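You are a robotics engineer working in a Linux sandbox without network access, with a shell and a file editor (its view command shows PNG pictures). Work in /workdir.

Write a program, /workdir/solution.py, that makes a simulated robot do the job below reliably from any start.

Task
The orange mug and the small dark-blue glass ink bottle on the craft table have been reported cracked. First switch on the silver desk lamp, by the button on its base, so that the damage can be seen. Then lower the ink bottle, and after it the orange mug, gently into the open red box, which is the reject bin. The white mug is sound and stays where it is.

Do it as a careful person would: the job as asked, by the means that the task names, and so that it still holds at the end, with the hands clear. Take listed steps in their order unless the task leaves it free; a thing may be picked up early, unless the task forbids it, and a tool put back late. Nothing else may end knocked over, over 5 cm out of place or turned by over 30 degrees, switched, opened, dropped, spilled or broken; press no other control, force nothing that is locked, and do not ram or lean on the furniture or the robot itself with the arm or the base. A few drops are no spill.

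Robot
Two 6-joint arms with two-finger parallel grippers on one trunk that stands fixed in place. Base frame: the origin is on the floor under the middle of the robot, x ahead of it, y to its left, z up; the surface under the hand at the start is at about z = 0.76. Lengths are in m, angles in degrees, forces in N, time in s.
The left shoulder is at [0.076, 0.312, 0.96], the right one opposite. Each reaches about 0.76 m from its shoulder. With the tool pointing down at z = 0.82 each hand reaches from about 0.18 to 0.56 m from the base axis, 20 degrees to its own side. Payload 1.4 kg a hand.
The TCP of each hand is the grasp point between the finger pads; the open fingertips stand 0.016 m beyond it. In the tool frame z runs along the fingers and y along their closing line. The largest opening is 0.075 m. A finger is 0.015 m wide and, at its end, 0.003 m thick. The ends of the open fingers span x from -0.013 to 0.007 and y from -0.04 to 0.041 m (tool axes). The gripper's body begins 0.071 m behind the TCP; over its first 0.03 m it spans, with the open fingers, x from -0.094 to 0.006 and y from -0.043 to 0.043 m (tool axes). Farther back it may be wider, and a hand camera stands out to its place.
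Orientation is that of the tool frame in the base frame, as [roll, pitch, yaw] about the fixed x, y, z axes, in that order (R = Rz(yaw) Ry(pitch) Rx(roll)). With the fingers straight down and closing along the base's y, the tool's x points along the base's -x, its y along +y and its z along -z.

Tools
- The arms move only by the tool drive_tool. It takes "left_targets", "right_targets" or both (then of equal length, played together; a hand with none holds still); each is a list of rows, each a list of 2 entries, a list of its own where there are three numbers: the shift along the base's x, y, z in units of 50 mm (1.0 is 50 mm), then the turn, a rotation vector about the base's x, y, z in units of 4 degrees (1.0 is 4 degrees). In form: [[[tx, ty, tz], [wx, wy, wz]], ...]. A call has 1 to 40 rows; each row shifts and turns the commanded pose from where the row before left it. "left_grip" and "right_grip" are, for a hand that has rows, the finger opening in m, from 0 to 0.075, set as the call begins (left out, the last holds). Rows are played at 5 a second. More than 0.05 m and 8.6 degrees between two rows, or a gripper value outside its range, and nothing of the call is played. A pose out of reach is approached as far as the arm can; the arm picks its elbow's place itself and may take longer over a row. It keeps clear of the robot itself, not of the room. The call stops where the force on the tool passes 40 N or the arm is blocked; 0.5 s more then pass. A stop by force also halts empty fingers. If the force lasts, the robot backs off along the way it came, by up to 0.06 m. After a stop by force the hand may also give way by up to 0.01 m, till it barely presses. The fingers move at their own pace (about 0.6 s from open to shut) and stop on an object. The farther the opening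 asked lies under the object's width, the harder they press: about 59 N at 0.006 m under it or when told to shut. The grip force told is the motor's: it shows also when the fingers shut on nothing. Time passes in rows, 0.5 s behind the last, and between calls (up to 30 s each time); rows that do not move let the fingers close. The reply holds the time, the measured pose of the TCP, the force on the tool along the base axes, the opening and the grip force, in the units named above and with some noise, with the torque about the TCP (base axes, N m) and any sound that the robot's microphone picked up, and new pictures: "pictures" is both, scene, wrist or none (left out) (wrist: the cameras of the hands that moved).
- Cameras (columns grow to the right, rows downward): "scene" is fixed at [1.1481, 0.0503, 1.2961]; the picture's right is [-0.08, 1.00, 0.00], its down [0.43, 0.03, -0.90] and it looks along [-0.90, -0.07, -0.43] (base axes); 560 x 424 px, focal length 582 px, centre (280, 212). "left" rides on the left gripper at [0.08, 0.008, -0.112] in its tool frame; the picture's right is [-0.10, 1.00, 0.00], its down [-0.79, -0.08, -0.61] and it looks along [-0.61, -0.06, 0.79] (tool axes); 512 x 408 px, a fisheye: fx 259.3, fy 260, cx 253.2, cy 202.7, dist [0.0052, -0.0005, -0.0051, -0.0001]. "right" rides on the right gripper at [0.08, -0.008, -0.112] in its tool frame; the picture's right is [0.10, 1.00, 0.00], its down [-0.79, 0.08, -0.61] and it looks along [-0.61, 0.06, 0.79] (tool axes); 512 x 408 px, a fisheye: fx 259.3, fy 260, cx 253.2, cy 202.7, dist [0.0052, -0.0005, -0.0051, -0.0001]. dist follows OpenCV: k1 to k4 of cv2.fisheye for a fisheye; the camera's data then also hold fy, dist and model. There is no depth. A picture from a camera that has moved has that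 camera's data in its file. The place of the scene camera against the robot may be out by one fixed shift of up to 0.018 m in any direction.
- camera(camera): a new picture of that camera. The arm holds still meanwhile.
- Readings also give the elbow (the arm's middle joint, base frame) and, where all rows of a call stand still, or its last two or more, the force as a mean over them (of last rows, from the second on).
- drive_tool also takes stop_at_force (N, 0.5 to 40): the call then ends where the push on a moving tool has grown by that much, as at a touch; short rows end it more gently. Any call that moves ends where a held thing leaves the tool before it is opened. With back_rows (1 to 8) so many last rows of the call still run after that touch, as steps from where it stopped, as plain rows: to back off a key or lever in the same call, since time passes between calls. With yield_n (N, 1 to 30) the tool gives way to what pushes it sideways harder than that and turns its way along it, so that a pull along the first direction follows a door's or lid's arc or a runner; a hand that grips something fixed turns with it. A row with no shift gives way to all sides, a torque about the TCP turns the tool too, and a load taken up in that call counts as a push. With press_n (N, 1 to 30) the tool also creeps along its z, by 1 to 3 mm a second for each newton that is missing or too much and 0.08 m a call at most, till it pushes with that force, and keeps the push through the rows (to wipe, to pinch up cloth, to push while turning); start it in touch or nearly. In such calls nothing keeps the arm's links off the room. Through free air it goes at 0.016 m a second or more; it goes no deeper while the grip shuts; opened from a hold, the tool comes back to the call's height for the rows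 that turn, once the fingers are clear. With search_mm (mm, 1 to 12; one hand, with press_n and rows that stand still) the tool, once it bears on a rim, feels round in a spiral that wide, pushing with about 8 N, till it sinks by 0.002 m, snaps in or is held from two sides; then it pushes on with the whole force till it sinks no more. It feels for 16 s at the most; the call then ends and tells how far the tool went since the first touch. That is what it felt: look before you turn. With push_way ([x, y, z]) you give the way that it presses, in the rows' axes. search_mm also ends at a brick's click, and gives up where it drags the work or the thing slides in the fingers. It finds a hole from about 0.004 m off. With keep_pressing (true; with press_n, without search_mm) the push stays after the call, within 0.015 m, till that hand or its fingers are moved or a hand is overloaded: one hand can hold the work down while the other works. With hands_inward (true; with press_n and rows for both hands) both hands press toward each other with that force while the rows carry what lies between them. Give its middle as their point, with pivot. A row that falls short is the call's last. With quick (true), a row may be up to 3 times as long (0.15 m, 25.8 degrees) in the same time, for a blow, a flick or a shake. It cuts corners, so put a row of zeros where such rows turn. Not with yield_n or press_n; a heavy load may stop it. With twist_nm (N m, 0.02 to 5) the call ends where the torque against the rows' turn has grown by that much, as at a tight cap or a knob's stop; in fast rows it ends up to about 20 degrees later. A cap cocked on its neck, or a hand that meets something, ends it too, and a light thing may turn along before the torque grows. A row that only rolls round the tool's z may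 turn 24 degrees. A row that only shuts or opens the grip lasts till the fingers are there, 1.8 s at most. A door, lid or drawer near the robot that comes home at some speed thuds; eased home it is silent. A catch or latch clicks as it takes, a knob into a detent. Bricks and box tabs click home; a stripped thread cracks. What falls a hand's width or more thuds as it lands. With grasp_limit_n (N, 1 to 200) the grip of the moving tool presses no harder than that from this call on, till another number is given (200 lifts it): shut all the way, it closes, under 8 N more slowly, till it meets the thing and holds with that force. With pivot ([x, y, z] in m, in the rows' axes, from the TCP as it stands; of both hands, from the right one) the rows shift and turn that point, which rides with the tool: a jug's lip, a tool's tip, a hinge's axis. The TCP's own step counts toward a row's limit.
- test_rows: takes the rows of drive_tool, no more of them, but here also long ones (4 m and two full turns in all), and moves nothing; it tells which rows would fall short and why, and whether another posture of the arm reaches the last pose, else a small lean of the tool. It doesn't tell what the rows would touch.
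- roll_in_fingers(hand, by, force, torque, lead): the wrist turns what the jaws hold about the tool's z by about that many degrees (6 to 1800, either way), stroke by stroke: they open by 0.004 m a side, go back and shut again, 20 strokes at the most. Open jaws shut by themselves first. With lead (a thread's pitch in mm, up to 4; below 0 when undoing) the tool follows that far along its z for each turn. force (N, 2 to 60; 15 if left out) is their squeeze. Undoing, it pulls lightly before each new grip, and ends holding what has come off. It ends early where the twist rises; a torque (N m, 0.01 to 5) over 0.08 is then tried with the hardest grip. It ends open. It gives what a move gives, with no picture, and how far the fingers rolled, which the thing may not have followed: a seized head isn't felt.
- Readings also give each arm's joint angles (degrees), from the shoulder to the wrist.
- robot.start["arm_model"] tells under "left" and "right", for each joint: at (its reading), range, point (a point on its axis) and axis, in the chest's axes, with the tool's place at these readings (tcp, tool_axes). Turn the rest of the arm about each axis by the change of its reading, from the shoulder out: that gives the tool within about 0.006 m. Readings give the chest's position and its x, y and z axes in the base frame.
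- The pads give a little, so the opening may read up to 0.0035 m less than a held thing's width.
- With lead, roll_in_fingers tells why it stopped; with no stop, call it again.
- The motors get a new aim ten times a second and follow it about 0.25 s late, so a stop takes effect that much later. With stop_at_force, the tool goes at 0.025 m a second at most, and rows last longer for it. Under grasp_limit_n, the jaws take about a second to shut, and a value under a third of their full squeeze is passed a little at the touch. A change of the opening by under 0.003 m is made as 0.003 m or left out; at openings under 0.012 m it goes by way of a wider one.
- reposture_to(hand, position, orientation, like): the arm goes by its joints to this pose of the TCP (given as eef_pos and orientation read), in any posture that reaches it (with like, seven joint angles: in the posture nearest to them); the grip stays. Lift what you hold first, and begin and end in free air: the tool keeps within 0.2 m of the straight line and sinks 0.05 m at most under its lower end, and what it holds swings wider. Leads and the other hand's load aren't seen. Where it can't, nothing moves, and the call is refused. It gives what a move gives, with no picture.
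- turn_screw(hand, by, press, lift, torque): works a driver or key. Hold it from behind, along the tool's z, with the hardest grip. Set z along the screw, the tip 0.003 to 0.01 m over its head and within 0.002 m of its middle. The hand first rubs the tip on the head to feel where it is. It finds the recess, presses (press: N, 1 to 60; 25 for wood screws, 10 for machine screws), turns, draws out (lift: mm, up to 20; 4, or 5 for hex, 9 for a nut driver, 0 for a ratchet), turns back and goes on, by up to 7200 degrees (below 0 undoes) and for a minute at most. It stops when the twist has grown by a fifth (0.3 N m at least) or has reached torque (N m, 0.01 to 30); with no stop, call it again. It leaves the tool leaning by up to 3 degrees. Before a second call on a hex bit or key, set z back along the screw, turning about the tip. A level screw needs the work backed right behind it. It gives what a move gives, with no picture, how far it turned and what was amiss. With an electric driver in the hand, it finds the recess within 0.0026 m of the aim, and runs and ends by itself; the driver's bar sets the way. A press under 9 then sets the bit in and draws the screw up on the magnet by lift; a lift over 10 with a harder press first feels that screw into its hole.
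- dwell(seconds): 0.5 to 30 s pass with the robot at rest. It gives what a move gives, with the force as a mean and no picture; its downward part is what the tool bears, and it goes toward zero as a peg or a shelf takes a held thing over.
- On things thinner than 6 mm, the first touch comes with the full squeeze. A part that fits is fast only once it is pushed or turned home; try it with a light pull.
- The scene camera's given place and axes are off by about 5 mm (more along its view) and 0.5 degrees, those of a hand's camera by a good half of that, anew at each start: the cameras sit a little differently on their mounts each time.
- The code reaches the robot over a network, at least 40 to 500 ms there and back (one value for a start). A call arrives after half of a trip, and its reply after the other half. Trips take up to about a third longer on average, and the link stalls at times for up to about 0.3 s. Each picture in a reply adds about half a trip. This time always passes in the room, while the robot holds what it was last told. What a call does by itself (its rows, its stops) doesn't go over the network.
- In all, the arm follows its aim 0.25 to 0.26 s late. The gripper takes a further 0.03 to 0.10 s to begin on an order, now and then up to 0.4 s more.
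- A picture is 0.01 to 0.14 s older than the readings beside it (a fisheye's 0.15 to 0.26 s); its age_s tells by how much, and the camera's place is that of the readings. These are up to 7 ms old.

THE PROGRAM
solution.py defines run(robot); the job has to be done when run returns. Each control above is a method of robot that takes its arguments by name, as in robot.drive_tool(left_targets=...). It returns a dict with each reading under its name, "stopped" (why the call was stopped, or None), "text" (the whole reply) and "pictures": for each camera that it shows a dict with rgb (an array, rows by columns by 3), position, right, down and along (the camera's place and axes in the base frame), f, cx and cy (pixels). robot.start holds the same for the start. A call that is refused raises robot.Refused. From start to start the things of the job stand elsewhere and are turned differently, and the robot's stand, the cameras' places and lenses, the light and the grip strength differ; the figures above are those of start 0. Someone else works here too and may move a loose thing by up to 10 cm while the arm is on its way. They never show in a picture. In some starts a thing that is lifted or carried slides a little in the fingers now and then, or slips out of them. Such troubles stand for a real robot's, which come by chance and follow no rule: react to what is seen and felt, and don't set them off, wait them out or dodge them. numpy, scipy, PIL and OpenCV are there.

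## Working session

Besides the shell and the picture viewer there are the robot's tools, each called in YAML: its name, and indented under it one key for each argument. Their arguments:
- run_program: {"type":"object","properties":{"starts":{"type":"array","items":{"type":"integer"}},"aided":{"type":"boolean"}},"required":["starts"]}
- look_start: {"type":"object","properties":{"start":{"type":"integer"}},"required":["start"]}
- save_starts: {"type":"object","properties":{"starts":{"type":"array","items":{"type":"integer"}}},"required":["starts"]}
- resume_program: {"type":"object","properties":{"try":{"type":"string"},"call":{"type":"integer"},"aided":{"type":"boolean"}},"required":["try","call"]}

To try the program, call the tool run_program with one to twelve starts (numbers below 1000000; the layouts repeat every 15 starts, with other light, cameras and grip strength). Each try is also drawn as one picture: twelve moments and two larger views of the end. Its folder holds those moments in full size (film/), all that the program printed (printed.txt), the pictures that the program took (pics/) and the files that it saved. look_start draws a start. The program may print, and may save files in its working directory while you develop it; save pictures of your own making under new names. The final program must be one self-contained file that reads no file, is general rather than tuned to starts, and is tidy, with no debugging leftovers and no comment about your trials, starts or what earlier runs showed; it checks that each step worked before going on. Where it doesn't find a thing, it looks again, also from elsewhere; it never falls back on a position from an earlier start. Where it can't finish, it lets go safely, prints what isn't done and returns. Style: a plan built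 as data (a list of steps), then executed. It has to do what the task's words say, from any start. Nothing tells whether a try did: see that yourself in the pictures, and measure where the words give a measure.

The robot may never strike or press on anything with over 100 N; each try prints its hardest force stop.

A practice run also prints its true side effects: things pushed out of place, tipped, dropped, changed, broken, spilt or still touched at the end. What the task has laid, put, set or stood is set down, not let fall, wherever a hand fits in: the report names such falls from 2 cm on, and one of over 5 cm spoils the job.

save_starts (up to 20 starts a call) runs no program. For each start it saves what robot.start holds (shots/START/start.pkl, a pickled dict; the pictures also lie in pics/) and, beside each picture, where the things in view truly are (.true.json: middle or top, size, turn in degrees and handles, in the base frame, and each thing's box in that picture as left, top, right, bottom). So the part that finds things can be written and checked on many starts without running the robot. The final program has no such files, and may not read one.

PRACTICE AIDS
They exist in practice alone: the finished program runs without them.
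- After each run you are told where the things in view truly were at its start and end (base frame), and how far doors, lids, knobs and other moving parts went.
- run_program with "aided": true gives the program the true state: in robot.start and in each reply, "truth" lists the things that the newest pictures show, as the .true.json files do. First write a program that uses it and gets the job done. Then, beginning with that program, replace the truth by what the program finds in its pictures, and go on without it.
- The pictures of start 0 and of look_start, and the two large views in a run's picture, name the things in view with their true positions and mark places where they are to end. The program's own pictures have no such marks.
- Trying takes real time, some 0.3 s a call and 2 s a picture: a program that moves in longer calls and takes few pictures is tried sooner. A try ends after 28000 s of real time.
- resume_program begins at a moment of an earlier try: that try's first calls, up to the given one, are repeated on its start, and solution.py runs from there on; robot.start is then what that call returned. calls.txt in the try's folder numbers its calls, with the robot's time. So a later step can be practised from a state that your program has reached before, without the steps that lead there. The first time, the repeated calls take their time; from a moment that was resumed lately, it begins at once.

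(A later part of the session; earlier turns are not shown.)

```bash
cd /workdir && cat src/d_scene.py; cat src/y_sabotage.py; cat dev/ev.sh; tail -3 solution.py
```

```text
# ---------------------------------------------------------------- what stands where

SEED_COLOURS = {"box": "red", "mug": "orange", "bottle": "blue"}
TURNS = {"box": np.arange(-40, 50, 10) * DEG, "mug": [0.0], "bottle": [0.0]}
LYING_TURNS = {"mug": np.arange(-90, 90, 15) * DEG, "bottle": np.arange(-180, 180, 15) * DEG}
ALL_ROUND = np.arange(0, 360, 4) * DEG
ON_TABLE = 3  # the side of a lying mug whose handle rests on the table
SIDES = np.r_[-7:1 - ON_TABLE, ON_TABLE:9]
FARTHEST_MOVE = 0.16
LEAST_SIGHT = {"box": 0.25, "mug": 0.45, "bottle": 0.45}
BOX_OPENING = [(None, grid([-0.08, 0.08], [-0.08, 0.08], [BOX_HEIGHT]))]
BOXED_BOTTLE = [("cool", points) for _, points in SHAPES["bottle"]]  # all of it stands out against the red
FLOOR = TABLE + BOX_WALL


def on_level(view, camera, pixel, level):
    """Where a pixel's ray meets a level plane within the arms' range, else None."""
    ray = camera.axes @ view.ray(pixel)
    if ray[2] < -0.15:
        point = camera.origin + ray * (level - camera.origin[2]) / ray[2]
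        if 0.15 < point[0] < 0.8 and abs(point[1]) < 0.65:
            return point
    return None


class Scene:
    """A Kalman filter over both hands' errors and each thing's place. A place is x, y, yaw and
    the side of the thing's posture, which the filter leaves as it is."""

    SLOTS = {"left": slice(0, 6), "right": slice(6, 12), "box": slice(12, 16),
             "mug": slice(16, 20), "bottle": slice(20, 24), "lamp": slice(24, 28)}

    def __init__(self):
        self.state = np.zeros(28)
        self.spread = np.diag(([3 * DEG] * 3 + [0.006] * 3) * 2 + [0.05, 0.05, 0.3, 0.1] * 4) ** 2
        self.known = set()
        self.may_lie = set()  # things that may be either way up
        self.out_of_sight = set()  # things that the last picture could not have shown
        self.last_look = {}
        self.handle_votes = np.zeros((len(SIDES), len(ALL_ROUND)))

    def place(self, name):
        return self.state[self.SLOTS[name]]

    def in_box(self, name, place=None):
        if name == "box" or "box" not in self.known or (place is None and name not in self.known):
            return False
        place = self.place(name) if place is None else place
        return np.abs(self.pose("box").inverse().point([place[0], place[1], 0])[:2]).max() < BOX_HALF

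    def side(self, name, place=None):
        return round(float((self.place(name) if place is None else place)[3]))

    def lies(self, name, place=None):
        return self.side(name, place) != 0

    def spot(self, name, place=None):
        """The level frame on the surface below a thing."""
        x, y, yaw, _ = place = self.place(name) if place is None else place
        return Pose(yawed(yaw), np.array([x, y, FLOOR if self.in_box(name, place) else TABLE]))

    def pose(self, name, place=None):
        return self.spot(name, place) @ posture(name, self.side(name, place))

    def parts(self, name, place):
        return BOXED_BOTTLE if name == "bottle" and self.in_box(name, place) else SHAPES[name]

    def middle(self, name, place=None):
        return self.pose(name, place).point(UP * HEIGHTS[name] / 2)

    def restart(self, name, place, doubt=0.05):
        """Take a thing to be newly put at about this place."""
        slot = self.SLOTS[name]
        self.state[slot] = place
        self.spread[slot, :] = self.spread[:, slot] = 0
        self.spread[slot, slot] = np.diag([doubt, doubt, 0.3, 0.1]) ** 2
        self.known.add(name)
        if name == "mug":
            self.handle_votes = 0.01 * (np.cos(ALL_ROUND - place[2]) + (SIDES[:, None] == place[3]))

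    def put(self, name, pose, doubt=0.05):
        """Take a thing to have been let go in this pose."""
        handle, _, axis = pose.axes.T
        if axis[2] > 0.7:
            place = np.r_[pose.origin[:2], bearing(handle), 0]
        else:
            side = np.copysign(ON_TABLE, np.cross(axis, handle)[2])
            place = np.r_[pose.point(UP * HEIGHTS[name] / 2)[:2], bearing(axis), side]
        self.restart(name, place, doubt)

    def move(self, name, place):
        """Take a thing to have been moved here, with all that is in it."""
        move = self.pose(name, place) @ self.pose(name).inverse()
        for inside in [other for other in self.known if name == "box" and self.in_box(other)]:
            self.put(inside, move @ self.pose(inside))
        self.restart(name, place)

    def loosen(self, name, doubts):
        self.spread[self.SLOTS[name], self.SLOTS[name]] += np.diag(doubts) ** 2

    def hidden(self, view, camera, name, place, blind):
        """The pixels in which other things may cover one at this place."""
        hidden, into = blind.copy(), camera.inverse()
        away = np.linalg.norm(self.middle(name, place) - camera.origin)
        for other in self.known - {name, "lamp"}:
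            pose = into @ self.pose(other)
            if other == "box" and self.in_box(name, place):
                hidden |= (view.cover(SHAPES["box"], pose) | (name == "bottle")) & ~view.cover(BOX_OPENING, pose, 0)
            elif np.linalg.norm(self.middle(other) - camera.origin) < away or (name == "box" and self.in_box(other)):
                hidden |= view.cover(COVERS[other], pose)
        return hidden

    def share_in_sight(self, view, camera, name, blind):
        place = self.place(name)
        return self.slide(view, camera, name, place, self.hidden(view, camera, name, place, blind), 0)[2]

    def slide(self, view, camera, name, place, hidden, reach):
        """The best match near a place: its score, its place and the share in sight."""
        into = camera.inverse()
        score, shift, sight = view.match(self.parts(name, place), into @ self.pose(name, place), hidden, reach)
        middle = self.middle(name, place)
        point = on_level(view, camera, view.project(into.point(middle)) + shift, middle[2])
        if point is None:
            return 0.0, place, sight
        place = np.r_[point[:2], place[2:]]
        if name != "box":  # a small thing that is cut by the picture's edge fits in too many ways
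            sight *= view.framed(SHAPES[name], into @ self.pose(name, place)) ** 3
        return score, place, sight

    def search(self, view, camera, name, place, hidden_at, reach):
        """Like slide, but over all turns too; the given turn is kept unless another fits better."""
        _, place, _ = self.slide(view, camera, name, place, hidden_at(place), reach)
        hidden = hidden_at(place)
        turns, reach = (LYING_TURNS[name], reach) if self.lies(name, place) else (TURNS[name], 10)
        tries = [self.slide(view, camera, name, place + [0, 0, extra, 0], hidden, reach) for extra in turns]
        worths = [score * min(1, sight + 0.3) for score, _, sight in tries]
        return tries[np.argmax(worths + 0.01 * np.equal(turns, 0))]

    def matches(self, view, camera, name, hidden_at):
        """Scores and places at which the picture may show a thing, first trying where it was."""
        if name in self.known:
            old = self.place(name).copy()
            tries = [self.search(view, camera, name, old, hidden_at, 30)]
            if self.lies(name):  # seen from an end, it fits in many ways
                tries.append(self.slide(view, camera, name, old, hidden_at(old), 10))
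            yield from ((score, place) for score, place, sight in tries if score > 0.55 and sight > LEAST_SIGHT[name])
        for pixel, _, _ in blobs(view.masks[SEED_COLOURS[name]] * ~view.blind)[:5]:
            point = on_level(view, camera, pixel, TABLE + HEIGHTS[name] / 2)
            if point is not None and self.may_be_at(name, point):
                for side in (0, self.side(name) or ON_TABLE) if name in self.may_lie else (self.side(name),):
                    seed = np.r_[point[:2], self.place(name)[2], side]
                    score, place, sight = self.search(view, camera, name, seed, hidden_at, 40)
                    if score > 0.6 and sight > 0.55:
                        yield score, place

    def may_be_at(self, name, point):
        return name not in self.known or np.linalg.norm(point[:2] - self.place(name)[:2]) < FARTHEST_MOVE

    def mouth_vote(self, view, camera, hidden):
        """Above 0 if a lying mug's mouth is at the end where it is taken to be, below 0 if at the
        other. Its inside is a purer orange than its foot, which has a sheen."""
        pose = camera.inverse() @ self.pose("mug")
        beyond = pose.inverse().origin[2] - MUG_HEIGHT / 2
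        face = view.project(pose.points(lathe(*[(r, MUG_HEIGHT * (beyond > 0)) for r in (0.008, 0.016, 0.024)])))
        face = face[sample((~hidden).astype(np.float32), face) > 0.99]
        if abs(beyond) < 0.065 or len(face) < 12:
            return 0.0
        red, blue = (np.median(sample(view.colour[..., c], face)) for c in (0, 2))
        return np.sign(beyond) * np.clip(0.18 - blue / (red + 0.001), -0.1, 0.1)

    def find_handle(self, view, camera, hidden):
        """Turn the mug to where the pictures so far show its handle, and if it lies its mouth, best."""
        into, place, lies = camera.inverse(), self.place("mug"), self.lies("mug")
        line = np.vstack([np.linspace(a, b, 4, endpoint=False) for a, b in zip(HANDLE, HANDLE[1:])])
        lines = np.array([posture("mug", side).points(line) @ yawed(-ALL_ROUND) for side in SIDES * lies])
        pixels = view.project(into.points(lines + self.spot("mug").origin))
        clear = sample((~(hidden | view.cover(SHAPES["mug"], into @ self.pose("mug"), 2))).astype(np.float32), pixels)
        votes = np.mean((sample(view.masks["orange"], pixels) - 0.4) * clear, axis=-1)
        if lies:
            votes += 3 * self.mouth_vote(view, camera, hidden) * np.cos(ALL_ROUND - place[2])
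            votes[np.abs(SIDES) == ON_TABLE] += 0.03
        self.handle_votes = 0.85 * self.handle_votes + gaussian_filter1d(votes, 1, mode="wrap")
        yaws = place[2] + np.array([0, np.pi]) if lies else ALL_ROUND
        votes = [np.interp(yaws, ALL_ROUND, row, period=2 * np.pi) for row in self.handle_votes]
        side, yaw = np.unravel_index(np.argmax(votes), np.shape(votes))
        place[2:] = yaws[yaw], SIDES[side] * lies

    def button_like(self, view, camera, hidden, darkness):
        """The places of round dark spots that have the button's size."""
        for pixel, area, size in blobs((view.dip < darkness) & ~hidden):
            button = on_level(view, camera, pixel, TABLE + BUTTON[2] - 0.003)
            if button is not None and area > 0.6 * size.prod() and size.max() < 1.8 * size.min():
                radius = 0.0075 * view.focal[0] / np.linalg.norm(button - camera.origin)
                if 0.55 < area / (np.pi * radius ** 2) < 1.8 and self.may_be_at("lamp", button):
                    yield button

    def lamp_matches(self, view, camera, hidden):
        """The same for the lamp: its button where it was, or else one with the edge of the base round it."""
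        for darkness in (0.52, 0.42, 0.64) if "lamp" in self.known else ():
            for button in self.button_like(view, camera, hidden, darkness):
                shift = (button - self.pose("lamp").point(BUTTON))[:2]
                if np.linalg.norm(shift) < 0.012:
                    yield 1.0, self.place("lamp") + np.r_[shift, 0, 0]
        rings = (SHAPES["lamp"][0][1] - BUTTON + 0.003 * UP) @ yawed(-ALL_ROUND)
        scales = np.arange(0.88, 1.13, 0.03)[:, None, None, None]
        for darkness in (0.42, 0.52):
            for button in self.button_like(view, camera, hidden, darkness):
                placed = (rings + scales * (button - camera.origin)) @ camera.axes
                support = view.ring_support(placed, hidden).max(axis=0)
                if support.max() > 0.33:
                    yaw = ALL_ROUND[support.argmax()]
                    yield support.max() + 0.22, np.r_[(button - yawed(yaw) @ BUTTON)[:2], yaw, 0]

    def has_moved(self, view, camera_at, name, place):
        """Whether a thing shows farther from its old place than the doubts about both allow."""
        if name not in self.known or np.abs(place[2:] - self.place(name)[2:]).max() > 12 * DEG:
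            return True

        def pixel(state):
            return view.project(camera_at(state).inverse().point(self.middle(name, state[self.SLOTS[name]])))

        expected = pixel(self.state)
        slopes = np.column_stack([(pixel(self.state + 1e-5 * e) - expected) / 1e-5 for e in np.eye(28)])
        off = view.project(camera_at(self.state).inverse().point(self.middle(name, place))) - expected
        return off @ np.linalg.solve(slopes @ self.spread @ slopes.T + 4 * np.eye(2), off) > 14

    def refitted(self, view, camera_at, name, place, hidden, moved):
        """A copy of the scene with a thing fitted to the picture, starting from a place; and that fit."""
        scene, slot = deepcopy(self), self.SLOTS[name]
        if moved:
            scene.move(name, place)
        guess = scene.state.copy()
        guess[slot] = place
        fit = view.fit(scene.state, scene.spread, lambda x: camera_at(x).inverse() @ scene.pose(name, x[slot]),
                       self.parts(name, place), hidden, [7, 5, 3, 2], guess)
        scene.state, scene.spread = fit.state, fit.spread
        if name == "mug":
            scene.find_handle(view, camera_at(fit.state), hidden)
        return scene, fit

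    def locate(self, view, camera_at, name, blind):
        """Update from the match of a thing that the picture's edges bear out best; true if there is one."""
        camera, fitted = camera_at(self.state), []

        def hidden_at(place):
            return self.hidden(view, camera, name, place, blind)

        matches = (self.lamp_matches(view, camera, hidden_at(self.place(name)) if name in self.known else blind)
                   if name == "lamp" else self.matches(view, camera, name, hidden_at))
        for score, place in matches:
            place[2] = self.place(name)[2] + wrapped(place[2] - self.place(name)[2])
            moved = self.has_moved(view, camera_at, name, place)
            scene, fit = self.refitted(view, camera_at, name, place, hidden_at(place), moved)
            if not moved and fit.met < 0.8:
                other, better = self.refitted(view, camera_at, name, place, hidden_at(place), True)
                if better.met > max(0.6 if self.lies(name, place) else 0.75, fit.met + 0.15):
                    scene, fit, moved = other, better, True
            if fit.met > (0.1 if score > 0.85 else 0.4):
                doubt = 0.08 * self.lies(name, place) + moved * (0.12 if fit.met > 0.7 else 0.75)
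                fitted.append(((fit.met - 0.3) * fit.tried * score * (1 - doubt), scene))
            if fit.met > 0.8 and score > 0.7 and name in self.known - self.may_lie:
                break
        if fitted:
            vars(self).update(vars(max(fitted, key=lambda f: f[0])[1]))
        return bool(fitted)

    def follow_hold(self, view, arm):
        """Measure how the held thing sits in the fingers; true if it was seen."""
        parts, drops = SHAPES[arm.held], np.arange(0, 0.04, 0.012)
        poses = [arm.mount.inverse() @ arm.hold.shifted(-drop * UP @ arm.pose.axes) for drop in drops]
        matches = [view.match(parts, pose, view.blind, 30) for pose in poses]
        best = np.argmax([match[0] for match in matches] - 2 * drops)
        pose, (score, shift, _) = poses[best], matches[best]
        if score < 0.3:
            return False
        middle = pose.point(UP * HEIGHTS[arm.held] / 2)
        guess = np.r_[0, 0, 0, view.ray(view.project(middle) + shift) * np.linalg.norm(middle) - middle]
        centred = Pose(pose.axes, middle)

        def posed(step):
            return centred.moved(step) @ centred.inverse() @ pose

        tilt = 0.025 if self.lies(arm.held) else arm.play  # from the hand, a lying thing's tilt hardly shows
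        spread = np.diag([tilt] * 3 + [0.01] * 3) ** 2
        fit = view.fit(np.zeros(6), spread, posed, parts, view.blind, [14, 10, 6, 4, 2.5], guess)
        if fit.met > 0.4:
            arm.hold = arm.mount @ posed(fit.state)
        return fit.met > 0.4

    def look(self, arm, follow=True):
        """Take a picture with a hand's camera and update from it. Gives the names of what it showed."""
        view, reading = arm.view()
        way = np.linalg.norm(reading.origin - self.last_look.get(arm.side, reading.origin))
        self.last_look[arm.side] = reading.origin
        self.loosen(arm.side, [(0.15 + 2 * way) * DEG] * 3 + [0.001 + 0.02 * way] * 3)
        for name in SHAPES:
            self.loosen(name, [0.0007, 0.0007, 0.01, 0])

        def camera_at(state):
            return reading.moved(state[self.SLOTS[arm.side]]) @ arm.mount

        seen, blind = set(), view.blind
        if arm.held:
            if follow and self.follow_hold(view, arm):
                seen.add(arm.held)
            blind = blind | view.cover(COVERS[arm.held], arm.mount.inverse() @ arm.hold, 5)
        for name in SHAPES:
            sought = name != arm.held and (name != "lamp" or arm.side == "left")
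            if sought and self.locate(view, camera_at, name, blind):
                seen.add(name)
        self.out_of_sight = {name for name in self.known - seen - {"lamp"}
                             if self.share_in_sight(view, camera_at(self.state), name, blind) < LEAST_SIGHT[name] + 0.1}
        arm.error = self.state[self.SLOTS[arm.side]].copy()
        return seen


# ---- sabotage hooks (development only)
_SAB = dict(mode=SABOTAGE, done=False)
_lift0, _lower0, _home0 = Job.lift, Job.lower_into_box, Job.home_in
def _rng(job):
    return np.random.default_rng(int(abs(np.sum(job.right.robot.start["right_eef_pos"]) + np.sum(job.right.robot.start["right_force"]) + np.sum(job.right.robot.start["left_force"])) * 1e4))
def _drop(job, tilt, height, shift=np.zeros(3)):
    arm = job.right; _SAB["done"] = True
    name = arm.held
    print(f"SABOTAGE drop {name} tilt {np.round(tilt / DEG)} height {height:.3f}")
    goal = arm.pose.moved(np.r_[tilt, shift])
    foot = (goal @ arm.hold).points(load_balls(name)[:, :3])[:, 2].min() - TABLE
    arm.move(goal); arm.move(goal.shifted((height - foot) * UP))
    arm.held = None; arm.drive([], grip=min(OPEN, arm.gap + 0.015), pause=3)
    arm.move(arm.pose.shifted(0.07 * UP)); arm.held = name
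    arm.drive([], grip=0.0, pause=5)
def _lift(self, height=CARRY_HEIGHT):
    _lift0(self, height); arm = self.right; mode = _SAB["mode"].split()
    if not _SAB["done"] and mode[0] == "drop" and arm.held == mode[1]:
        r = _rng(self); _drop(self, np.r_[r.normal(size=2) * 6 * DEG, 0], r.uniform(0.04, 0.11))
_rise0 = Job.rise
def _rise(self, arm, height=ABOVE_THINGS):
    import sys
    _rise0(self, arm, height); mode = _SAB["mode"].split()
    if mode[0] == "slack" and arm.held and arm.held in mode[1:] and arm.held not in _SAB and sys._getframe(1).f_code.co_name in ("pick_up", "lift"):
        r = _rng(self); r.uniform(size=len(arm.held)); h = r.uniform(0.045, 0.1)
        if arm.pose.origin[2] - self.taken_from.origin[2] > h - 0.012 or sys._getframe(1).f_code.co_name == "lift":
            _SAB[arm.held] = True; name, arm.held = arm.held, None
            print(f"SABOTAGE slack {name} at {arm.pose.origin[2] - self.taken_from.origin[2]:.3f}")
            arm.drive([], grip=max(0.0125, arm.gap + 0.004), pause=1)
            arm.drive([], grip=0.0, pause=4, grasp_limit_n=GRIPS[name, False][0].squeeze); arm.held = name
            arm.drive([], pause=1)
Job.rise = _rise
def _pick(self, _p=Job.pick_up):
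    _p(self); mode = _SAB["mode"].split(); arm = self.right; name = arm.held
    if mode[0] == "fell" and name in mode[1:] and not _SAB.get("lay" + name) and not self.scene.lies(name) and _SAB.get("n" + name, 0) < 4:
        _SAB["n" + name] = _SAB.get("n" + name, 0) + 1; r = _rng(self); r.uniform(size=len(name) + 5 * _SAB["n" + name])
        print(f"SABOTAGE fell {name}")
        if name == "bottle":
            a = r.uniform(-np.pi, np.pi); goal = arm.pose.moved(np.r_[yawed(a)[:, 0] * 14 * DEG, 0.02, 0, 0]); arm.move(goal); arm.move(goal.shifted((0.045 - self.foot_height()) * UP))
        else: arm.move(arm.pose.shifted((r.uniform(0.06, 0.1) - self.foot_height()) * UP))
        arm.held = None
        arm.drive([], grip=max(0.0125, arm.gap + 0.004), pause=2)
        arm.drive([], grip=0.0, pause=4, grasp_limit_n=GRIPS[name, False][0].squeeze); arm.held = name
        arm.drive([], pause=1)
def _stand(self, _s=Job.swing_upright):
    _SAB["lay" + self.right.held] = True; _s(self)
Job.pick_up, Job.swing_upright = _pick, _stand
def _descend(self, arm, goal, stride=0.032, _d=Job.descend):
    mode = _SAB["mode"].split()
    if not _SAB["done"] and mode[0] == "inbox" and arm.held == mode[1]:
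        r = _rng(self); _drop(self, np.r_[r.normal(size=2) * 10 * DEG, 0], r.uniform(0.085, 0.1))
    _d(self, arm, goal, stride)
def _home(self, arm, name, *a):
    mode = _SAB["mode"].split()
    if mode[0] == "moved" and name not in _SAB and name in self.scene.known:
        _SAB[name] = True; r = _rng(self); r.uniform(size=len(name)); a, d = r.uniform(-np.pi, np.pi), r.uniform(0.04, 0.1)
        print(f"SABOTAGE belief of {name} off by {d * np.cos(a):.3f} {d * np.sin(a):.3f}")
        self.scene.place(name)[:2] += [d * np.cos(a), d * np.sin(a)]
    return _home0(self, arm, name, *a)
def _take(self, name, _t=Job.take):
    mode = _SAB["mode"].split(); arm, scene = self.right, self.scene
    if not _SAB["done"] and mode[0] == "knock" and name == mode[1]:
        _SAB["done"] = True; r = _rng(self); foot = scene.spot(name).origin
        h, rad, far = {"bottle": (0.06, 0.016, 0.045), "mug": (0.078, 0.035, 0.06)}[name]
        for _ in range(200):
            a = r.uniform(-np.pi, np.pi); way = yawed(a)[:, 0]; axes = tool_axes(arm.outward(foot), 22 * DEG)
            ps = [Pose(axes, foot + way * s + h * UP - axes @ FINGERTIP) for s in (-rad - 0.02, far - rad)]
            room = clearance(scene, arm, stack(ps), 0.0, name)[0].min()
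            land = foot + way * (0.06 if name == "bottle" else 0.08) + 0.02 * UP
            free = min(to_thing(n if n != "lamp" else "lamp base", scene.pose(n).inverse().point(land)) for n in scene.known - {name})
            if room > 0.005 and free > 0.04 and land[0] > foot[0] - 0.03: break
        print(f"SABOTAGE knock {name} toward {a / DEG:.0f} room {room:.3f} free {free:.3f}")
        self.travel(arm, ps[0].shifted(0.07 * UP), grip=0.0); scene.look(arm)
        ps = [p.shifted(scene.spot(name).origin - foot) for p in ps]
        arm.move(ps[0]); arm.settle(ps[0], 0.003); arm.move(ps[1], 0.024); self.rise(arm)
        raise Trouble("knocked")
    _t(self, name)
Job.lift, Job.descend, Job.home_in, Job.take = _lift, _descend, _home, _take
#!/bin/bash
awk '/SABOT/{f=1} f' /workdir/runs/$1/log.txt | grep -E "${4:-SABOT|TRULYMOVED box|Trouble|grip<_g<take|TRUE after}" | sed 's/ F \[.*sag \[[^]]*\]//; s/err \[[^]]*\] \[[^]]*\]//; s/t=[0-9.]* //; s/  */ /g; s/(lower the orange mug into the red box)//; s/bottle([^)]*)\(TILT[0-9.]*\)\?\(LIES\[[^]]*\]\)\?//; s/TRULYMOVED bottle.*//; s/TRULYMOVED/MV/g; s/move<//; s/ [0-9.]*s$//' | cut -c1-140 | sed -n "$2,$3p"
        raise Trouble("knocked")
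    _t(self, name)
Job.lift, Job.descend, Job.home_in, Job.take = _lift, _descend, _home, _take
```

run_program:
  starts: [444,447,450,441,445,448]
  aided: true

```text
start 444: the program ran to its end; ended at 304 s after 159 calls; force stops 0; side effects: none; picture: runs/043_start444/film.png
truly, at the start (base frame, m): desk lamp switch middle [0.403, 0.177, 0.782], slid to -0.0 (shut 0.0, open 0.002); blue ink bottle middle [0.37, 0.01, 0.794], turned -90.0 degrees; open gift box middle [0.423, -0.184, 0.8], turned -20.0 degrees; gift mug middle [0.509, 0.03, 0.805], turned 0.0 degrees; desk lamp middle [0.45, 0.249, 0.988], turned -180.0 degrees; lid middle [0.37, 0.01, 0.823], turned -90.0 degrees; transfer mug middle [0.449, -0.39, 0.805], turned 0.0 degrees; invitation box middle [0.635, 0.2, 0.766], turned -93.0 degrees; marker pen middle [0.59, -0.09, 0.769], turned -82.0 degrees; glue stick middle [0.61, 0.03, 0.808], turned -90.0 degrees
truly, at the end (base frame, m): desk lamp switch middle [0.403, 0.177, 0.782], slid to -0.0 (shut 0.0, open 0.002); blue ink bottle middle [0.452, -0.222, 0.798], turned -152.0 degrees; open gift box middle [0.407, -0.225, 0.8], turned -16.0 degrees; gift mug middle [0.396, -0.247, 0.809], turned -45.0 degrees; desk lamp middle [0.45, 0.249, 0.988], turned -180.0 degrees; lid middle [0.452, -0.222, 0.827], turned -152.0 degrees; transfer mug middle [0.449, -0.39, 0.805], turned 0.0 degrees; invitation box middle [0.65, 0.37, 0.766], turned -91.0 degrees; pulp coaster middle [0.62, 0.55, 0.761], turned -90.0 degrees
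truly, parts that move: desk lamp switch slides from 0 (shut) to 2 (open) mm: -0 at the start, -0 to 0.6 on the way, -0 at the end
Trouble (lower the orange mug into the red box): the mug slipped out of the fingers
Trouble (lower the orange mug into the red box): the mug slipped out of the fingers
Trouble (lower the orange mug into the red box): the mug slipped out of the fingers

start 447: the program ran to its end; ended at 279 s after 165 calls; force stops 0; side effects: none; picture: runs/043_start447/film.png
truly, at the start (base frame, m): desk lamp switch middle [0.453, 0.227, 0.782], slid to -0.0 (shut 0.0, open 0.002); blue ink bottle middle [0.42, 0.06, 0.794], turned -90.0 degrees; open gift box middle [0.439, -0.145, 0.8], turned 55.0 degrees; gift mug middle [0.525, 0.028, 0.805], turned -5.0 degrees; lid middle [0.42, 0.06, 0.823], turned -90.0 degrees; desk lamp middle [0.5, 0.299, 0.988], turned -180.0 degrees; transfer mug middle [0.499, -0.34, 0.805], turned 0.0 degrees; glue stick middle [0.66, 0.08, 0.808], turned -90.0 degrees
truly, at the end (base frame, m): desk lamp switch middle [0.453, 0.227, 0.782], slid to -0.0 (shut 0.0, open 0.002); blue ink bottle middle [0.469, -0.132, 0.798], turned -48.0 degrees; open gift box middle [0.43, -0.168, 0.8], turned 64.0 degrees; gift mug middle [0.427, -0.197, 0.809], turned 9.0 degrees; desk lamp middle [0.5, 0.299, 0.988], turned -180.0 degrees; lid middle [0.469, -0.132, 0.827], turned -48.0 degrees; transfer mug middle [0.499, -0.34, 0.805], turned 0.0 degrees
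truly, parts that move: desk lamp switch slides from 0 (shut) to 2 (open) mm: -0 at the start, -0 to 1.2 on the way, -0 at the end
Trouble (lower the orange mug into the red box): the mug slipped out of the fingers
Trouble (lower the orange mug into the red box): the mug does not sit in the fingers as it should

start 450: the program ran to its end; ended at 383 s after 212 calls; force stops 0; side effects: gift box open was pushed out of place; gift mug was let fall 3 cm into its place; picture: runs/043_start450/film.png
truly, at the start (base frame, m): desk lamp switch middle [0.453, 0.227, 0.782], slid to -0.0 (shut 0.0, open 0.002); blue ink bottle middle [0.42, 0.06, 0.794], turned -90.0 degrees; open gift box middle [0.466, -0.138, 0.8], turned 173.0 degrees; gift mug middle [0.523, 0.052, 0.805], turned -167.0 degrees; transfer mug middle [0.499, -0.34, 0.805], turned 0.0 degrees; lid middle [0.42, 0.06, 0.823], turned -90.0 degrees; roll of washi tape middle [0.65, -0.28, 0.767], turned -90.0 degrees; desk lamp middle [0.5, 0.299, 0.988], turned -180.0 degrees; roll of washi tape middle [0.65, -0.18, 0.767], turned -90.0 degrees; roll of washi tape middle [0.68, -0.23, 0.767], turned -90.0 degrees; memo pad middle [0.69, -0.4, 0.764], turned -91.0 degrees; marker pen middle [0.64, -0.04, 0.769], turned -82.0 degrees; memo pad middle [0.7, -0.51, 0.764], turned -94.0 degrees; pencil middle [0.685, -0.04, 0.764], turned -95.0 degrees; glue stick middle [0.66, 0.08, 0.808], turned -90.0 degrees
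truly, at the end (base frame, m): desk lamp switch middle [0.453, 0.227, 0.782], slid to -0.0 (shut 0.0, open 0.002); blue ink bottle middle [0.421, -0.15, 0.798], turned -80.0 degrees; open gift box middle [0.462, -0.195, 0.8], turned -178.0 degrees; gift mug middle [0.411, -0.018, 0.805], turned 52.0 degrees; lid middle [0.421, -0.15, 0.827], turned -80.0 degrees; desk lamp middle [0.5, 0.299, 0.988], turned -180.0 degrees; transfer mug middle [0.499, -0.34, 0.805], turned 0.0 degrees
truly, parts that move: desk lamp switch slides from 0 (shut) to 2 (open) mm: -0 at the start, -0 to 0.9 on the way, -0 at the end
Trouble (lower the orange mug into the red box): the mug slipped out of the fingers
Trouble (lower the orange mug into the red box): the mug slipped out of the fingers
Trouble (lower the orange mug into the red box): something is in the way of the right hand
Trouble (lower the orange mug into the red box): something is in the way of the right hand
Trouble (lower the orange mug into the red box): something is in the way of the right hand
Trouble (lower the orange mug into the red box): something is in the way of the right hand
Trouble (lower the orange mug into the red box): something is in the way of the right hand
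Trouble (lower the orange mug into the red box): something is in the way of the right hand
Trouble (lower the orange mug into the red box): something is in the way of the right hand
Trouble (lower the orange mug into the red box): something is in the way of the right hand
Trouble (lower the orange mug into the red box): something is in the way of the right hand
Trouble (lower the orange mug into the red box): something is in the way of the right hand
Not done: lower the orange mug into the red box; take the right hand clear

start 441: the program ran to its end; ended at 652 s after 340 calls; force stops 0; side effects: gift mug on the floor; picture: runs/043_start441/film.png
truly, at the start (base frame, m): desk lamp switch middle [0.453, 0.127, 0.782], slid to -0.0 (shut 0.0, open 0.002); blue ink bottle middle [0.42, -0.04, 0.794], turned -90.0 degrees; open gift box middle [0.482, -0.229, 0.8], turned 112.0 degrees; gift mug middle [0.559, -0.02, 0.805], turned 0.0 degrees; lid middle [0.42, -0.04, 0.823], turned -90.0 degrees; desk lamp middle [0.5, 0.199, 0.988], turned 180.0 degrees
truly, at the end (base frame, m): desk lamp switch middle [0.462, 0.116, 0.782], slid to -0.0 (shut 0.0, open 0.002); blue ink bottle middle [0.503, -0.279, 0.789], turned -97.0 degrees; open gift box middle [0.486, -0.242, 0.8], turned 113.0 degrees; gift mug middle [0.589, -0.547, 0.027], turned 95.0 degrees; desk lamp middle [0.496, 0.195, 0.988], turned -171.0 degrees
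truly, parts that move: desk lamp switch slides from 0 (shut) to 2 (open) mm: -0 at the start, -0 to 0.7 on the way, -0 at the end
Trouble (lower the ink bottle into the red box): the bottle slipped out of the fingers
Trouble (lower the orange mug into the red box): the mug slipped out of the fingers
Trouble (lower the orange mug into the red box): the mug does not sit in the fingers as it should
Trouble (lower the orange mug into the red box): cannot find the mug
Trouble (lower the orange mug into the red box): cannot find the mug
Trouble (lower the orange mug into the red box): cannot find the mug
Trouble (lower the orange mug into the red box): cannot find the mug
Trouble (lower the orange mug into the red box): cannot find the mug
Trouble (lower the orange mug into the red box): cannot find the mug
Trouble (lower the orange mug into the red box): cannot find the mug
Trouble (lower the orange mug into the red box): cannot find the mug
Trouble (lower the orange mug into the red box): cannot find the mug
Trouble (lower the orange mug into the red box): cannot find the mug
Not done: lower the orange mug into the red box; take the right hand clear

start 445: the program ran to its end; ended at 206 s after 122 calls; force stops 0; side effects: none; picture: runs/043_start445/film.png
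truly, at the start (base frame, m): desk lamp switch middle [0.403, 0.227, 0.782], slid to -0.0 (shut 0.0, open 0.002); blue ink bottle middle [0.37, 0.06, 0.794], turned -90.0 degrees; open gift box middle [0.351, -0.155, 0.8], turned -10.0 degrees; gift mug middle [0.509, 0.08, 0.805], turned 0.0 degrees; transfer mug middle [0.449, -0.34, 0.805], turned 0.0 degrees; roll of washi tape middle [0.6, -0.28, 0.767], turned -90.0 degrees; roll of washi tape middle [0.6, -0.18, 0.767], turned -90.0 degrees; roll of washi tape middle [0.63, -0.23, 0.767], turned -90.0 degrees; memo pad middle [0.64, -0.4, 0.764], turned -91.0 degrees; desk lamp middle [0.45, 0.299, 0.988], turned -180.0 degrees; marker pen middle [0.59, -0.04, 0.769], turned -82.0 degrees; memo pad middle [0.65, -0.51, 0.764], turned -94.0 degrees; lid middle [0.37, 0.06, 0.823], turned -90.0 degrees; pencil middle [0.635, -0.04, 0.764], turned -95.0 degrees; wooden gift tag middle [0.78, -0.3, 0.762], turned -94.0 degrees; wooden gift tag middle [0.78, -0.37, 0.762], turned -90.0 degrees
truly, at the end (base frame, m): desk lamp switch middle [0.403, 0.227, 0.782], slid to -0.0 (shut 0.0, open 0.002); blue ink bottle middle [0.391, -0.151, 0.798], turned -136.0 degrees; open gift box middle [0.351, -0.155, 0.8], turned -10.0 degrees; gift mug middle [0.333, -0.183, 0.809], turned -59.0 degrees; desk lamp middle [0.45, 0.299, 0.988], turned 180.0 degrees; lid middle [0.391, -0.151, 0.827], turned -136.0 degrees; transfer mug middle [0.449, -0.34, 0.805], turned 0.0 degrees; invitation box middle [0.65, 0.42, 0.766], turned -91.0 degrees
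truly, parts that move: desk lamp switch slides from 0 (shut) to 2 (open) mm: -0 at the start, -0 to 1.2 on the way, -0 at the end
Trouble (lower the orange mug into the red box): the mug slipped out of the fingers

start 448: the program ran to its end; ended at 225 s after 121 calls; force stops 0; side effects: none; picture: runs/043_start448/film.png
truly, at the start (base frame, m): desk lamp switch middle [0.403, 0.177, 0.782], slid to -0.0 (shut 0.0, open 0.002); blue ink bottle middle [0.37, 0.01, 0.794], turned -90.0 degrees; open gift box middle [0.411, -0.164, 0.8], turned -109.0 degrees; gift mug middle [0.484, 0.004, 0.805], turned 8.0 degrees; desk lamp middle [0.45, 0.249, 0.988], turned 180.0 degrees; lid middle [0.37, 0.01, 0.823], turned -90.0 degrees; transfer mug middle [0.449, -0.39, 0.805], turned 0.0 degrees; marker pen middle [0.59, -0.09, 0.769], turned -82.0 degrees; roll of washi tape middle [0.6, -0.23, 0.767], turned -90.0 degrees; invitation box middle [0.635, 0.2, 0.766], turned -93.0 degrees; roll of washi tape middle [0.6, -0.33, 0.767], turned -90.0 degrees; glue stick middle [0.61, 0.03, 0.808], turned -90.0 degrees; roll of washi tape middle [0.63, -0.28, 0.767], turned -90.0 degrees; pencil middle [0.635, -0.09, 0.764], turned -95.0 degrees
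truly, at the end (base frame, m): desk lamp switch middle [0.403, 0.177, 0.782], slid to -0.0 (shut 0.0, open 0.002); blue ink bottle middle [0.36, -0.189, 0.798], turned -100.0 degrees; open gift box middle [0.395, -0.198, 0.8], turned -101.0 degrees; gift mug middle [0.402, -0.246, 0.809], turned -153.0 degrees; lid middle [0.36, -0.189, 0.827], turned -100.0 degrees; desk lamp middle [0.45, 0.249, 0.988], turned 180.0 degrees; transfer mug middle [0.449, -0.39, 0.805], turned 0.0 degrees; invitation box middle [0.65, 0.37, 0.766], turned -91.0 degrees
truly, parts that move: desk lamp switch slides from 0 (shut) to 2 (open) mm: -0 at the start, -0 to 1 on the way, -0 at the end
Trouble (lower the orange mug into the red box): the mug slipped out of the fingers
```

```bash
cd /workdir && dev/ev.sh 043_start450 1 50; echo; dev/ev.sh 043_start441 1 30; echo; dev/ev.sh 043_start447 1 30
```

```text
SABOTAGE slack mug at 0.108
Trouble : the mug slipped out of the fingers
#75 LOOK r box(2,0,-2) MV box [ -8. -46.] 6deg MV mug [-111. -89.] 269deg 
#93 LOOK r box(9,-2,1) mug(9,-19,90)TILT89.0LIES[440. -52. 192.] MV box [-1. -3.] 0deg
#94 r grip<_g<take at [ 0.465 -0.045 0.801] gap 0.0688 sq 6.7 
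Trouble : the mug slipped out of the fingers
#109 LOOK r  box(14,1,1) mug(-4,-17,-0)TILT180.0 MV box [-2. -5.] -359deg MV mug [-22. -22.] -46deg 
Trouble : something is in the way of the right hand
Trouble : something is in the way of the right hand
Trouble : something is in the way of the right hand
Trouble : something is in the way of the right hand
Trouble : something is in the way of the right hand
Trouble : something is in the way of the right hand
Trouble : something is in the way of the right hand
Trouble : something is in the way of the right hand
Trouble : something is in the way of the right hand
Trouble : something is in the way of the right hand

SABOTAGE slack mug at 0.115
Trouble : the mug slipped out of the fingers
#99 LOOK r box(14,-13,0) mug(3,4,89)TILT89.0LIES[ 438. -108. 17.] MV box [ 3. -6.] 0deg MV mug [-111. -94.] -70deg 
#110 LOOK r box(10,-6,-0) mug(4,9,-91)TILT89.0LIES[ 435. -106. 191.] MV box [ 1. -6.] 0deg MV mug [-4. -3.] -6deg 
#113 r grip<_g<take at [ 0.458 -0.098 0.796] gap 0.0708 sq 10.6 
 TRUE after box [ 486. -242. 760.] tilt 0.0 mug [ 597. -615. 5.] tilt 89.0 bottle [ 503. -279. 755.] tilt 91.0
Trouble : the mug does not sit in the fingers as it should
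Trouble : cannot find the mug
Trouble : cannot find the mug
Trouble : cannot find the mug
Trouble : cannot find the mug
Trouble : cannot find the mug
Trouble : cannot find the mug
Trouble : cannot find the mug
Trouble : cannot find the mug
Trouble : cannot find the mug
Trouble : cannot find the mug

SABOTAGE slack mug at 0.108
Trouble : the mug slipped out of the fingers
#79 LOOK r  box(12,-5,-0) mug(16,11,91)TILT89.0LIES[582. -1. 363.] MV box [ -9. -23.] 9deg MV mug [ 60. -43.] -80deg 
#92 r grip<_g<take at [0.594 0.001 0.796] gap 0.0694 sq 5.5 
 TRUE after box [ 430. -168. 760.] tilt 0.0 mug [523. -19. 763.] tilt 40.0 bottle [ 469. -132. 764.] tilt 0.0
Trouble : the mug does not sit in the fingers as it should
#127 r grip<_g<take at [ 0.586 -0.02 0.796] gap 0.0694 sq 6.1 
 TRUE after box [ 430. -168. 760.] tilt 0.0 mug [ 408. -200. 764.] tilt 0.0 bottle [ 469. -132. 764.] tilt 0.0
```

View /workdir/runs/043_start450/film.png

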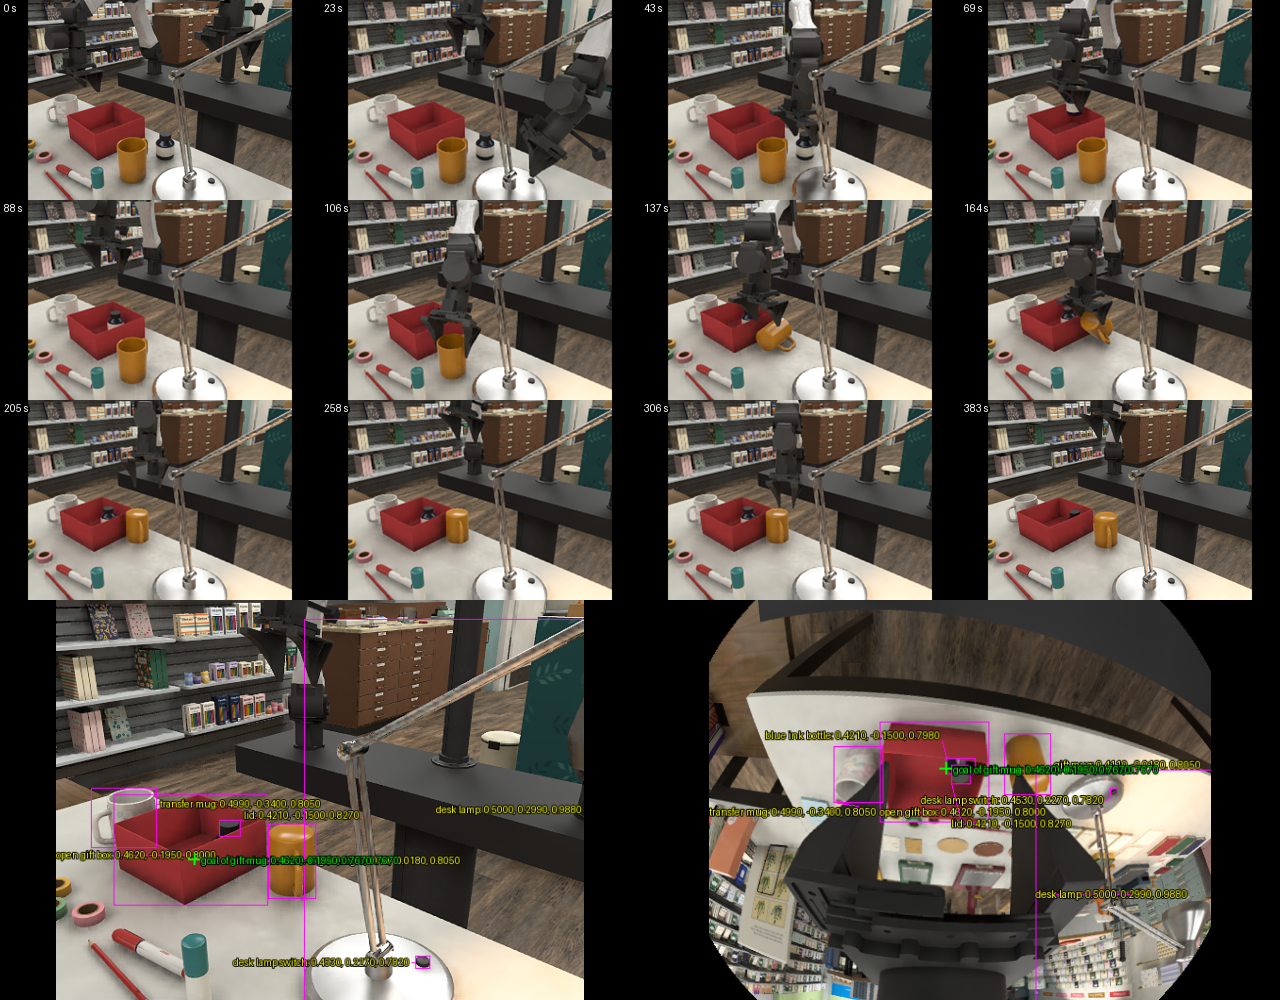

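```bash
cd /workdir && awk '/^#113/{f=1} f' runs/043_start441/log.txt | sed 's/ F \[.*sag \[[^]]*\]//; s/err \[[^]]*\] \[[^]]*\]//; s/t=[0-9.]* //; s/  */ /g' | cut -c1-220 | head -50
```

```text
#113 r grip<_g<take at [ 0.458 -0.098 0.796] gap 0.0708 sq 10.6 
#114 r move<swing_upright<_stand at [ 0.451 -0.1 0.796] off [3.4 0.9 0. ] 0.9deg gap 0.0708 sq 9.6 foot -50.4 
#115 r move<rise<_rise at [ 0.442 -0.104 0.812] off [-9. -3.9 -9.1] 2.6deg gap 0.0708 sq 10.1 foot -35.2 
#116 r move<swing_upright<_stand at [ 0.426 -0.108 0.807] off [-5.4 -1.5 -5.7] 1.4deg gap 0.0708 sq 9.6 foot -41.0 
#117 r move<rise<_rise at [ 0.423 -0.108 0.845] off [-3. -0.2 -2.3] 0.7deg gap 0.0708 sq 9.9 foot -2.7 
#118 r move<swing_upright<_stand at [ 0.409 -0.11 0.842] off [-2.9 0.9 -2.8] 0.4deg gap 0.0708 sq 10.0 foot -5.7 
#119 r move<rise<_rise at [ 0.409 -0.111 0.872] off [-0.5 -0.9 -1.1] 0.1deg gap 0.0708 sq 9.4 foot 24.0 
#120 r swing_upright<_stand<pick_up at [ 0.409 -0.11 0.872] gap 0.0708 sq 10.1 foot 24.4 
#121 r grip<_g<swing_upright at [ 0.409 -0.111 0.874] gap 0.0708 sq 17.0 foot 26.3 
#122 r move<rise<_rise at [ 0.407 -0.111 0.957] off [-2.2 -0.4 -1.3] 0.4deg gap 0.0708 sq 17.0 foot 108.6 
#123 LOOK r bottle(15,-7,0)TILT91.0LIES[ 518. -286. -9.] box(11,-4,-0) 0.6s
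#124 r move<set_down<pick_up at [ 0.4 -0.107 0.901] off [-1.1 -0.2 2.4] 0.3deg gap 0.0708 sq 16.8 foot 52.5 
#125 r push<set_down<pick_up at [ 0.389 -0.11 0.886] gap 0.0708 sq 16.8 foot 36.8 
#126 r push<set_down<pick_up at [ 0.379 -0.112 0.873] gap 0.0708 sq 17.0 foot 23.5 
#127 r push<set_down<pick_up at [ 0.372 -0.112 0.863] gap 0.0708 sq 16.5 foot 12.6 
#128 r push<set_down<pick_up at [ 0.365 -0.113 0.851] gap 0.0708 sq 16.3 foot 0.7 
#129 r push<set_down<pick_up at [ 0.358 -0.114 0.84 ] gap 0.0708 sq 16.3 foot -10.8 
#130 r push<set_down<pick_up at [ 0.353 -0.115 0.831] gap 0.0708 sq 16.2 foot -20.2 
#131 r push<set_down<pick_up at [ 0.347 -0.116 0.82 ] gap 0.0708 sq 16.9 foot -31.0 
#132 r push<set_down<pick_up at [ 0.343 -0.116 0.812] gap 0.0708 sq 16.6 foot -39.7 
#133 r push<set_down<pick_up at [ 0.339 -0.116 0.804] gap 0.0708 sq 16.3 foot -47.0 
#134 r push<set_down<pick_up at [ 0.338 -0.116 0.804] gap 0.0708 sq 16.9 foot -47.2 
#135 r push<set_down<pick_up at [ 0.339 -0.116 0.805] gap 0.0708 sq 16.7 foot -46.9 
 TRUE before release box [ 486. -242. 760.] tilt 0.0 mug [ 312. -137. 758.] tilt 70.0 bottle [ 503. -279. 755.] tilt 91.0
#137 r grip<_g<release at [ 0.338 -0.117 0.804] gap 0.0746 sq 0.0 heard: thud, thud
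 TRUE after box [ 486. -242. 760.] tilt 0.0 mug [ 597. -615. 5.] tilt 89.0 bottle [ 503. -279. 755.] tilt 91.0
#139 r move<rise<_rise at [ 0.329 -0.097 0.907] off [-2.1 1. -0.6] 0.5deg gap 0.0746 sq 0.1 
Trouble (lower the orange mug into the red box): the mug does not sit in the fingers as it should
#140 r move<travel<look_from at [ 0.229 -0.192 1.05 ] off [-0.5 -1.6 0.5] 0.2deg gap 0.0746 sq 0.2 
#141 LOOK r box(10,-5,-0) TRULYMOVED mug [ 216. -420.] 175deg 0.2s
#142 r move<travel<look_from at [ 0.327 -0.08 1.028] off [-3.4 -0.5 -1.5] 0.3deg gap 0.0746 sq 0.1 
#143 LOOK r bottle(12,-8,0)TILT91.0LIES[ 515. -287. -7.] box(10,-7,-1) 0.4s
#144 r move<travel<look_from at [ 0.445 -0.255 0.981] off [-2.8 -2.7 1.4] 0.2deg gap 0.0746 sq 0.0 
#145 LOOK r bottle(12,-7,-0)TILT91.0LIES[ 515. -286. -7.] box(10,-7,-1) 0.5s
#146 r move<travel<look_from at [ 0.467 -0.248 0.981] off [-0.7 1.7 1. ] 0.2deg gap 0.0746 sq 0.1 
#147 LOOK r bottle(12,-6,0)TILT91.0LIES[ 515. -285. -7.] box(10,-6,-0) 0.7s
#148 r move<travel<look_from at [ 0.467 -0.25 0.98 ] off [-0.1 0. -0. ] 0.5deg gap 0.0746 sq 0.1 
#149 LOOK r bottle(13,-7,0)TILT91.0LIES[ 516. -286. -7.] box(10,-6,-0) 0.6s
#150 r move<travel<look_from at [ 0.399 -0.258 0.978] off [ 1.1 0.2 -1.7] 0.5deg gap 0.0746 sq 0.2 
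#151 LOOK r bottle(13,-7,0)TILT91.0LIES[ 516. -286. -7.] box(10,-7,-1) 0.4s
#152 r move<travel<look_from at [ 0.26 -0.07 1.051] off [-0.1 0.3 0.6] 0.4deg gap 0.0746 sq 0.1 
#153 LOOK r bottle(13,-7,-0)TILT91.0LIES[ 516. -286. -7.] box(10,-6,-1) 0.4s
#154 r move<travel<look_from at [ 0.381 -0.241 1.033] off [ 1.3 -1.1 2.9] 0.5deg gap 0.0746 sq 0.1 
#155 LOOK r bottle(12,-6,-0)TILT91.0LIES[ 515. -285. -7.] box(10,-6,-1) 0.5s
#156 r move<travel<look_from at [ 0.331 -0.259 1.043] off [1. 0.6 3.1] 0.7deg gap 0.0746 sq 0.1 
#157 LOOK r bottle(13,-6,-0)TILT91.0LIES[ 516. -285. -7.] box(10,-6,-0) 0.5s
#158 r move<travel<look_from at [ 0.418 -0.12 1.041] off [-2.3 0.4 0.6] 0.5deg gap 0.0746 sq 0.1 
#159 LOOK r bottle(13,-7,-0)TILT91.0LIES[ 516. -286. -7.] box(10,-6,-0) 0.3s
Trouble (lower the orange mug into the red box): cannot find the mug
#160 r move<travel<look_from at [ 0.229 -0.192 1.047] off [-1.5 -1.7 -2.6] 0.2deg gap 0.0746 sq 0.1 
```

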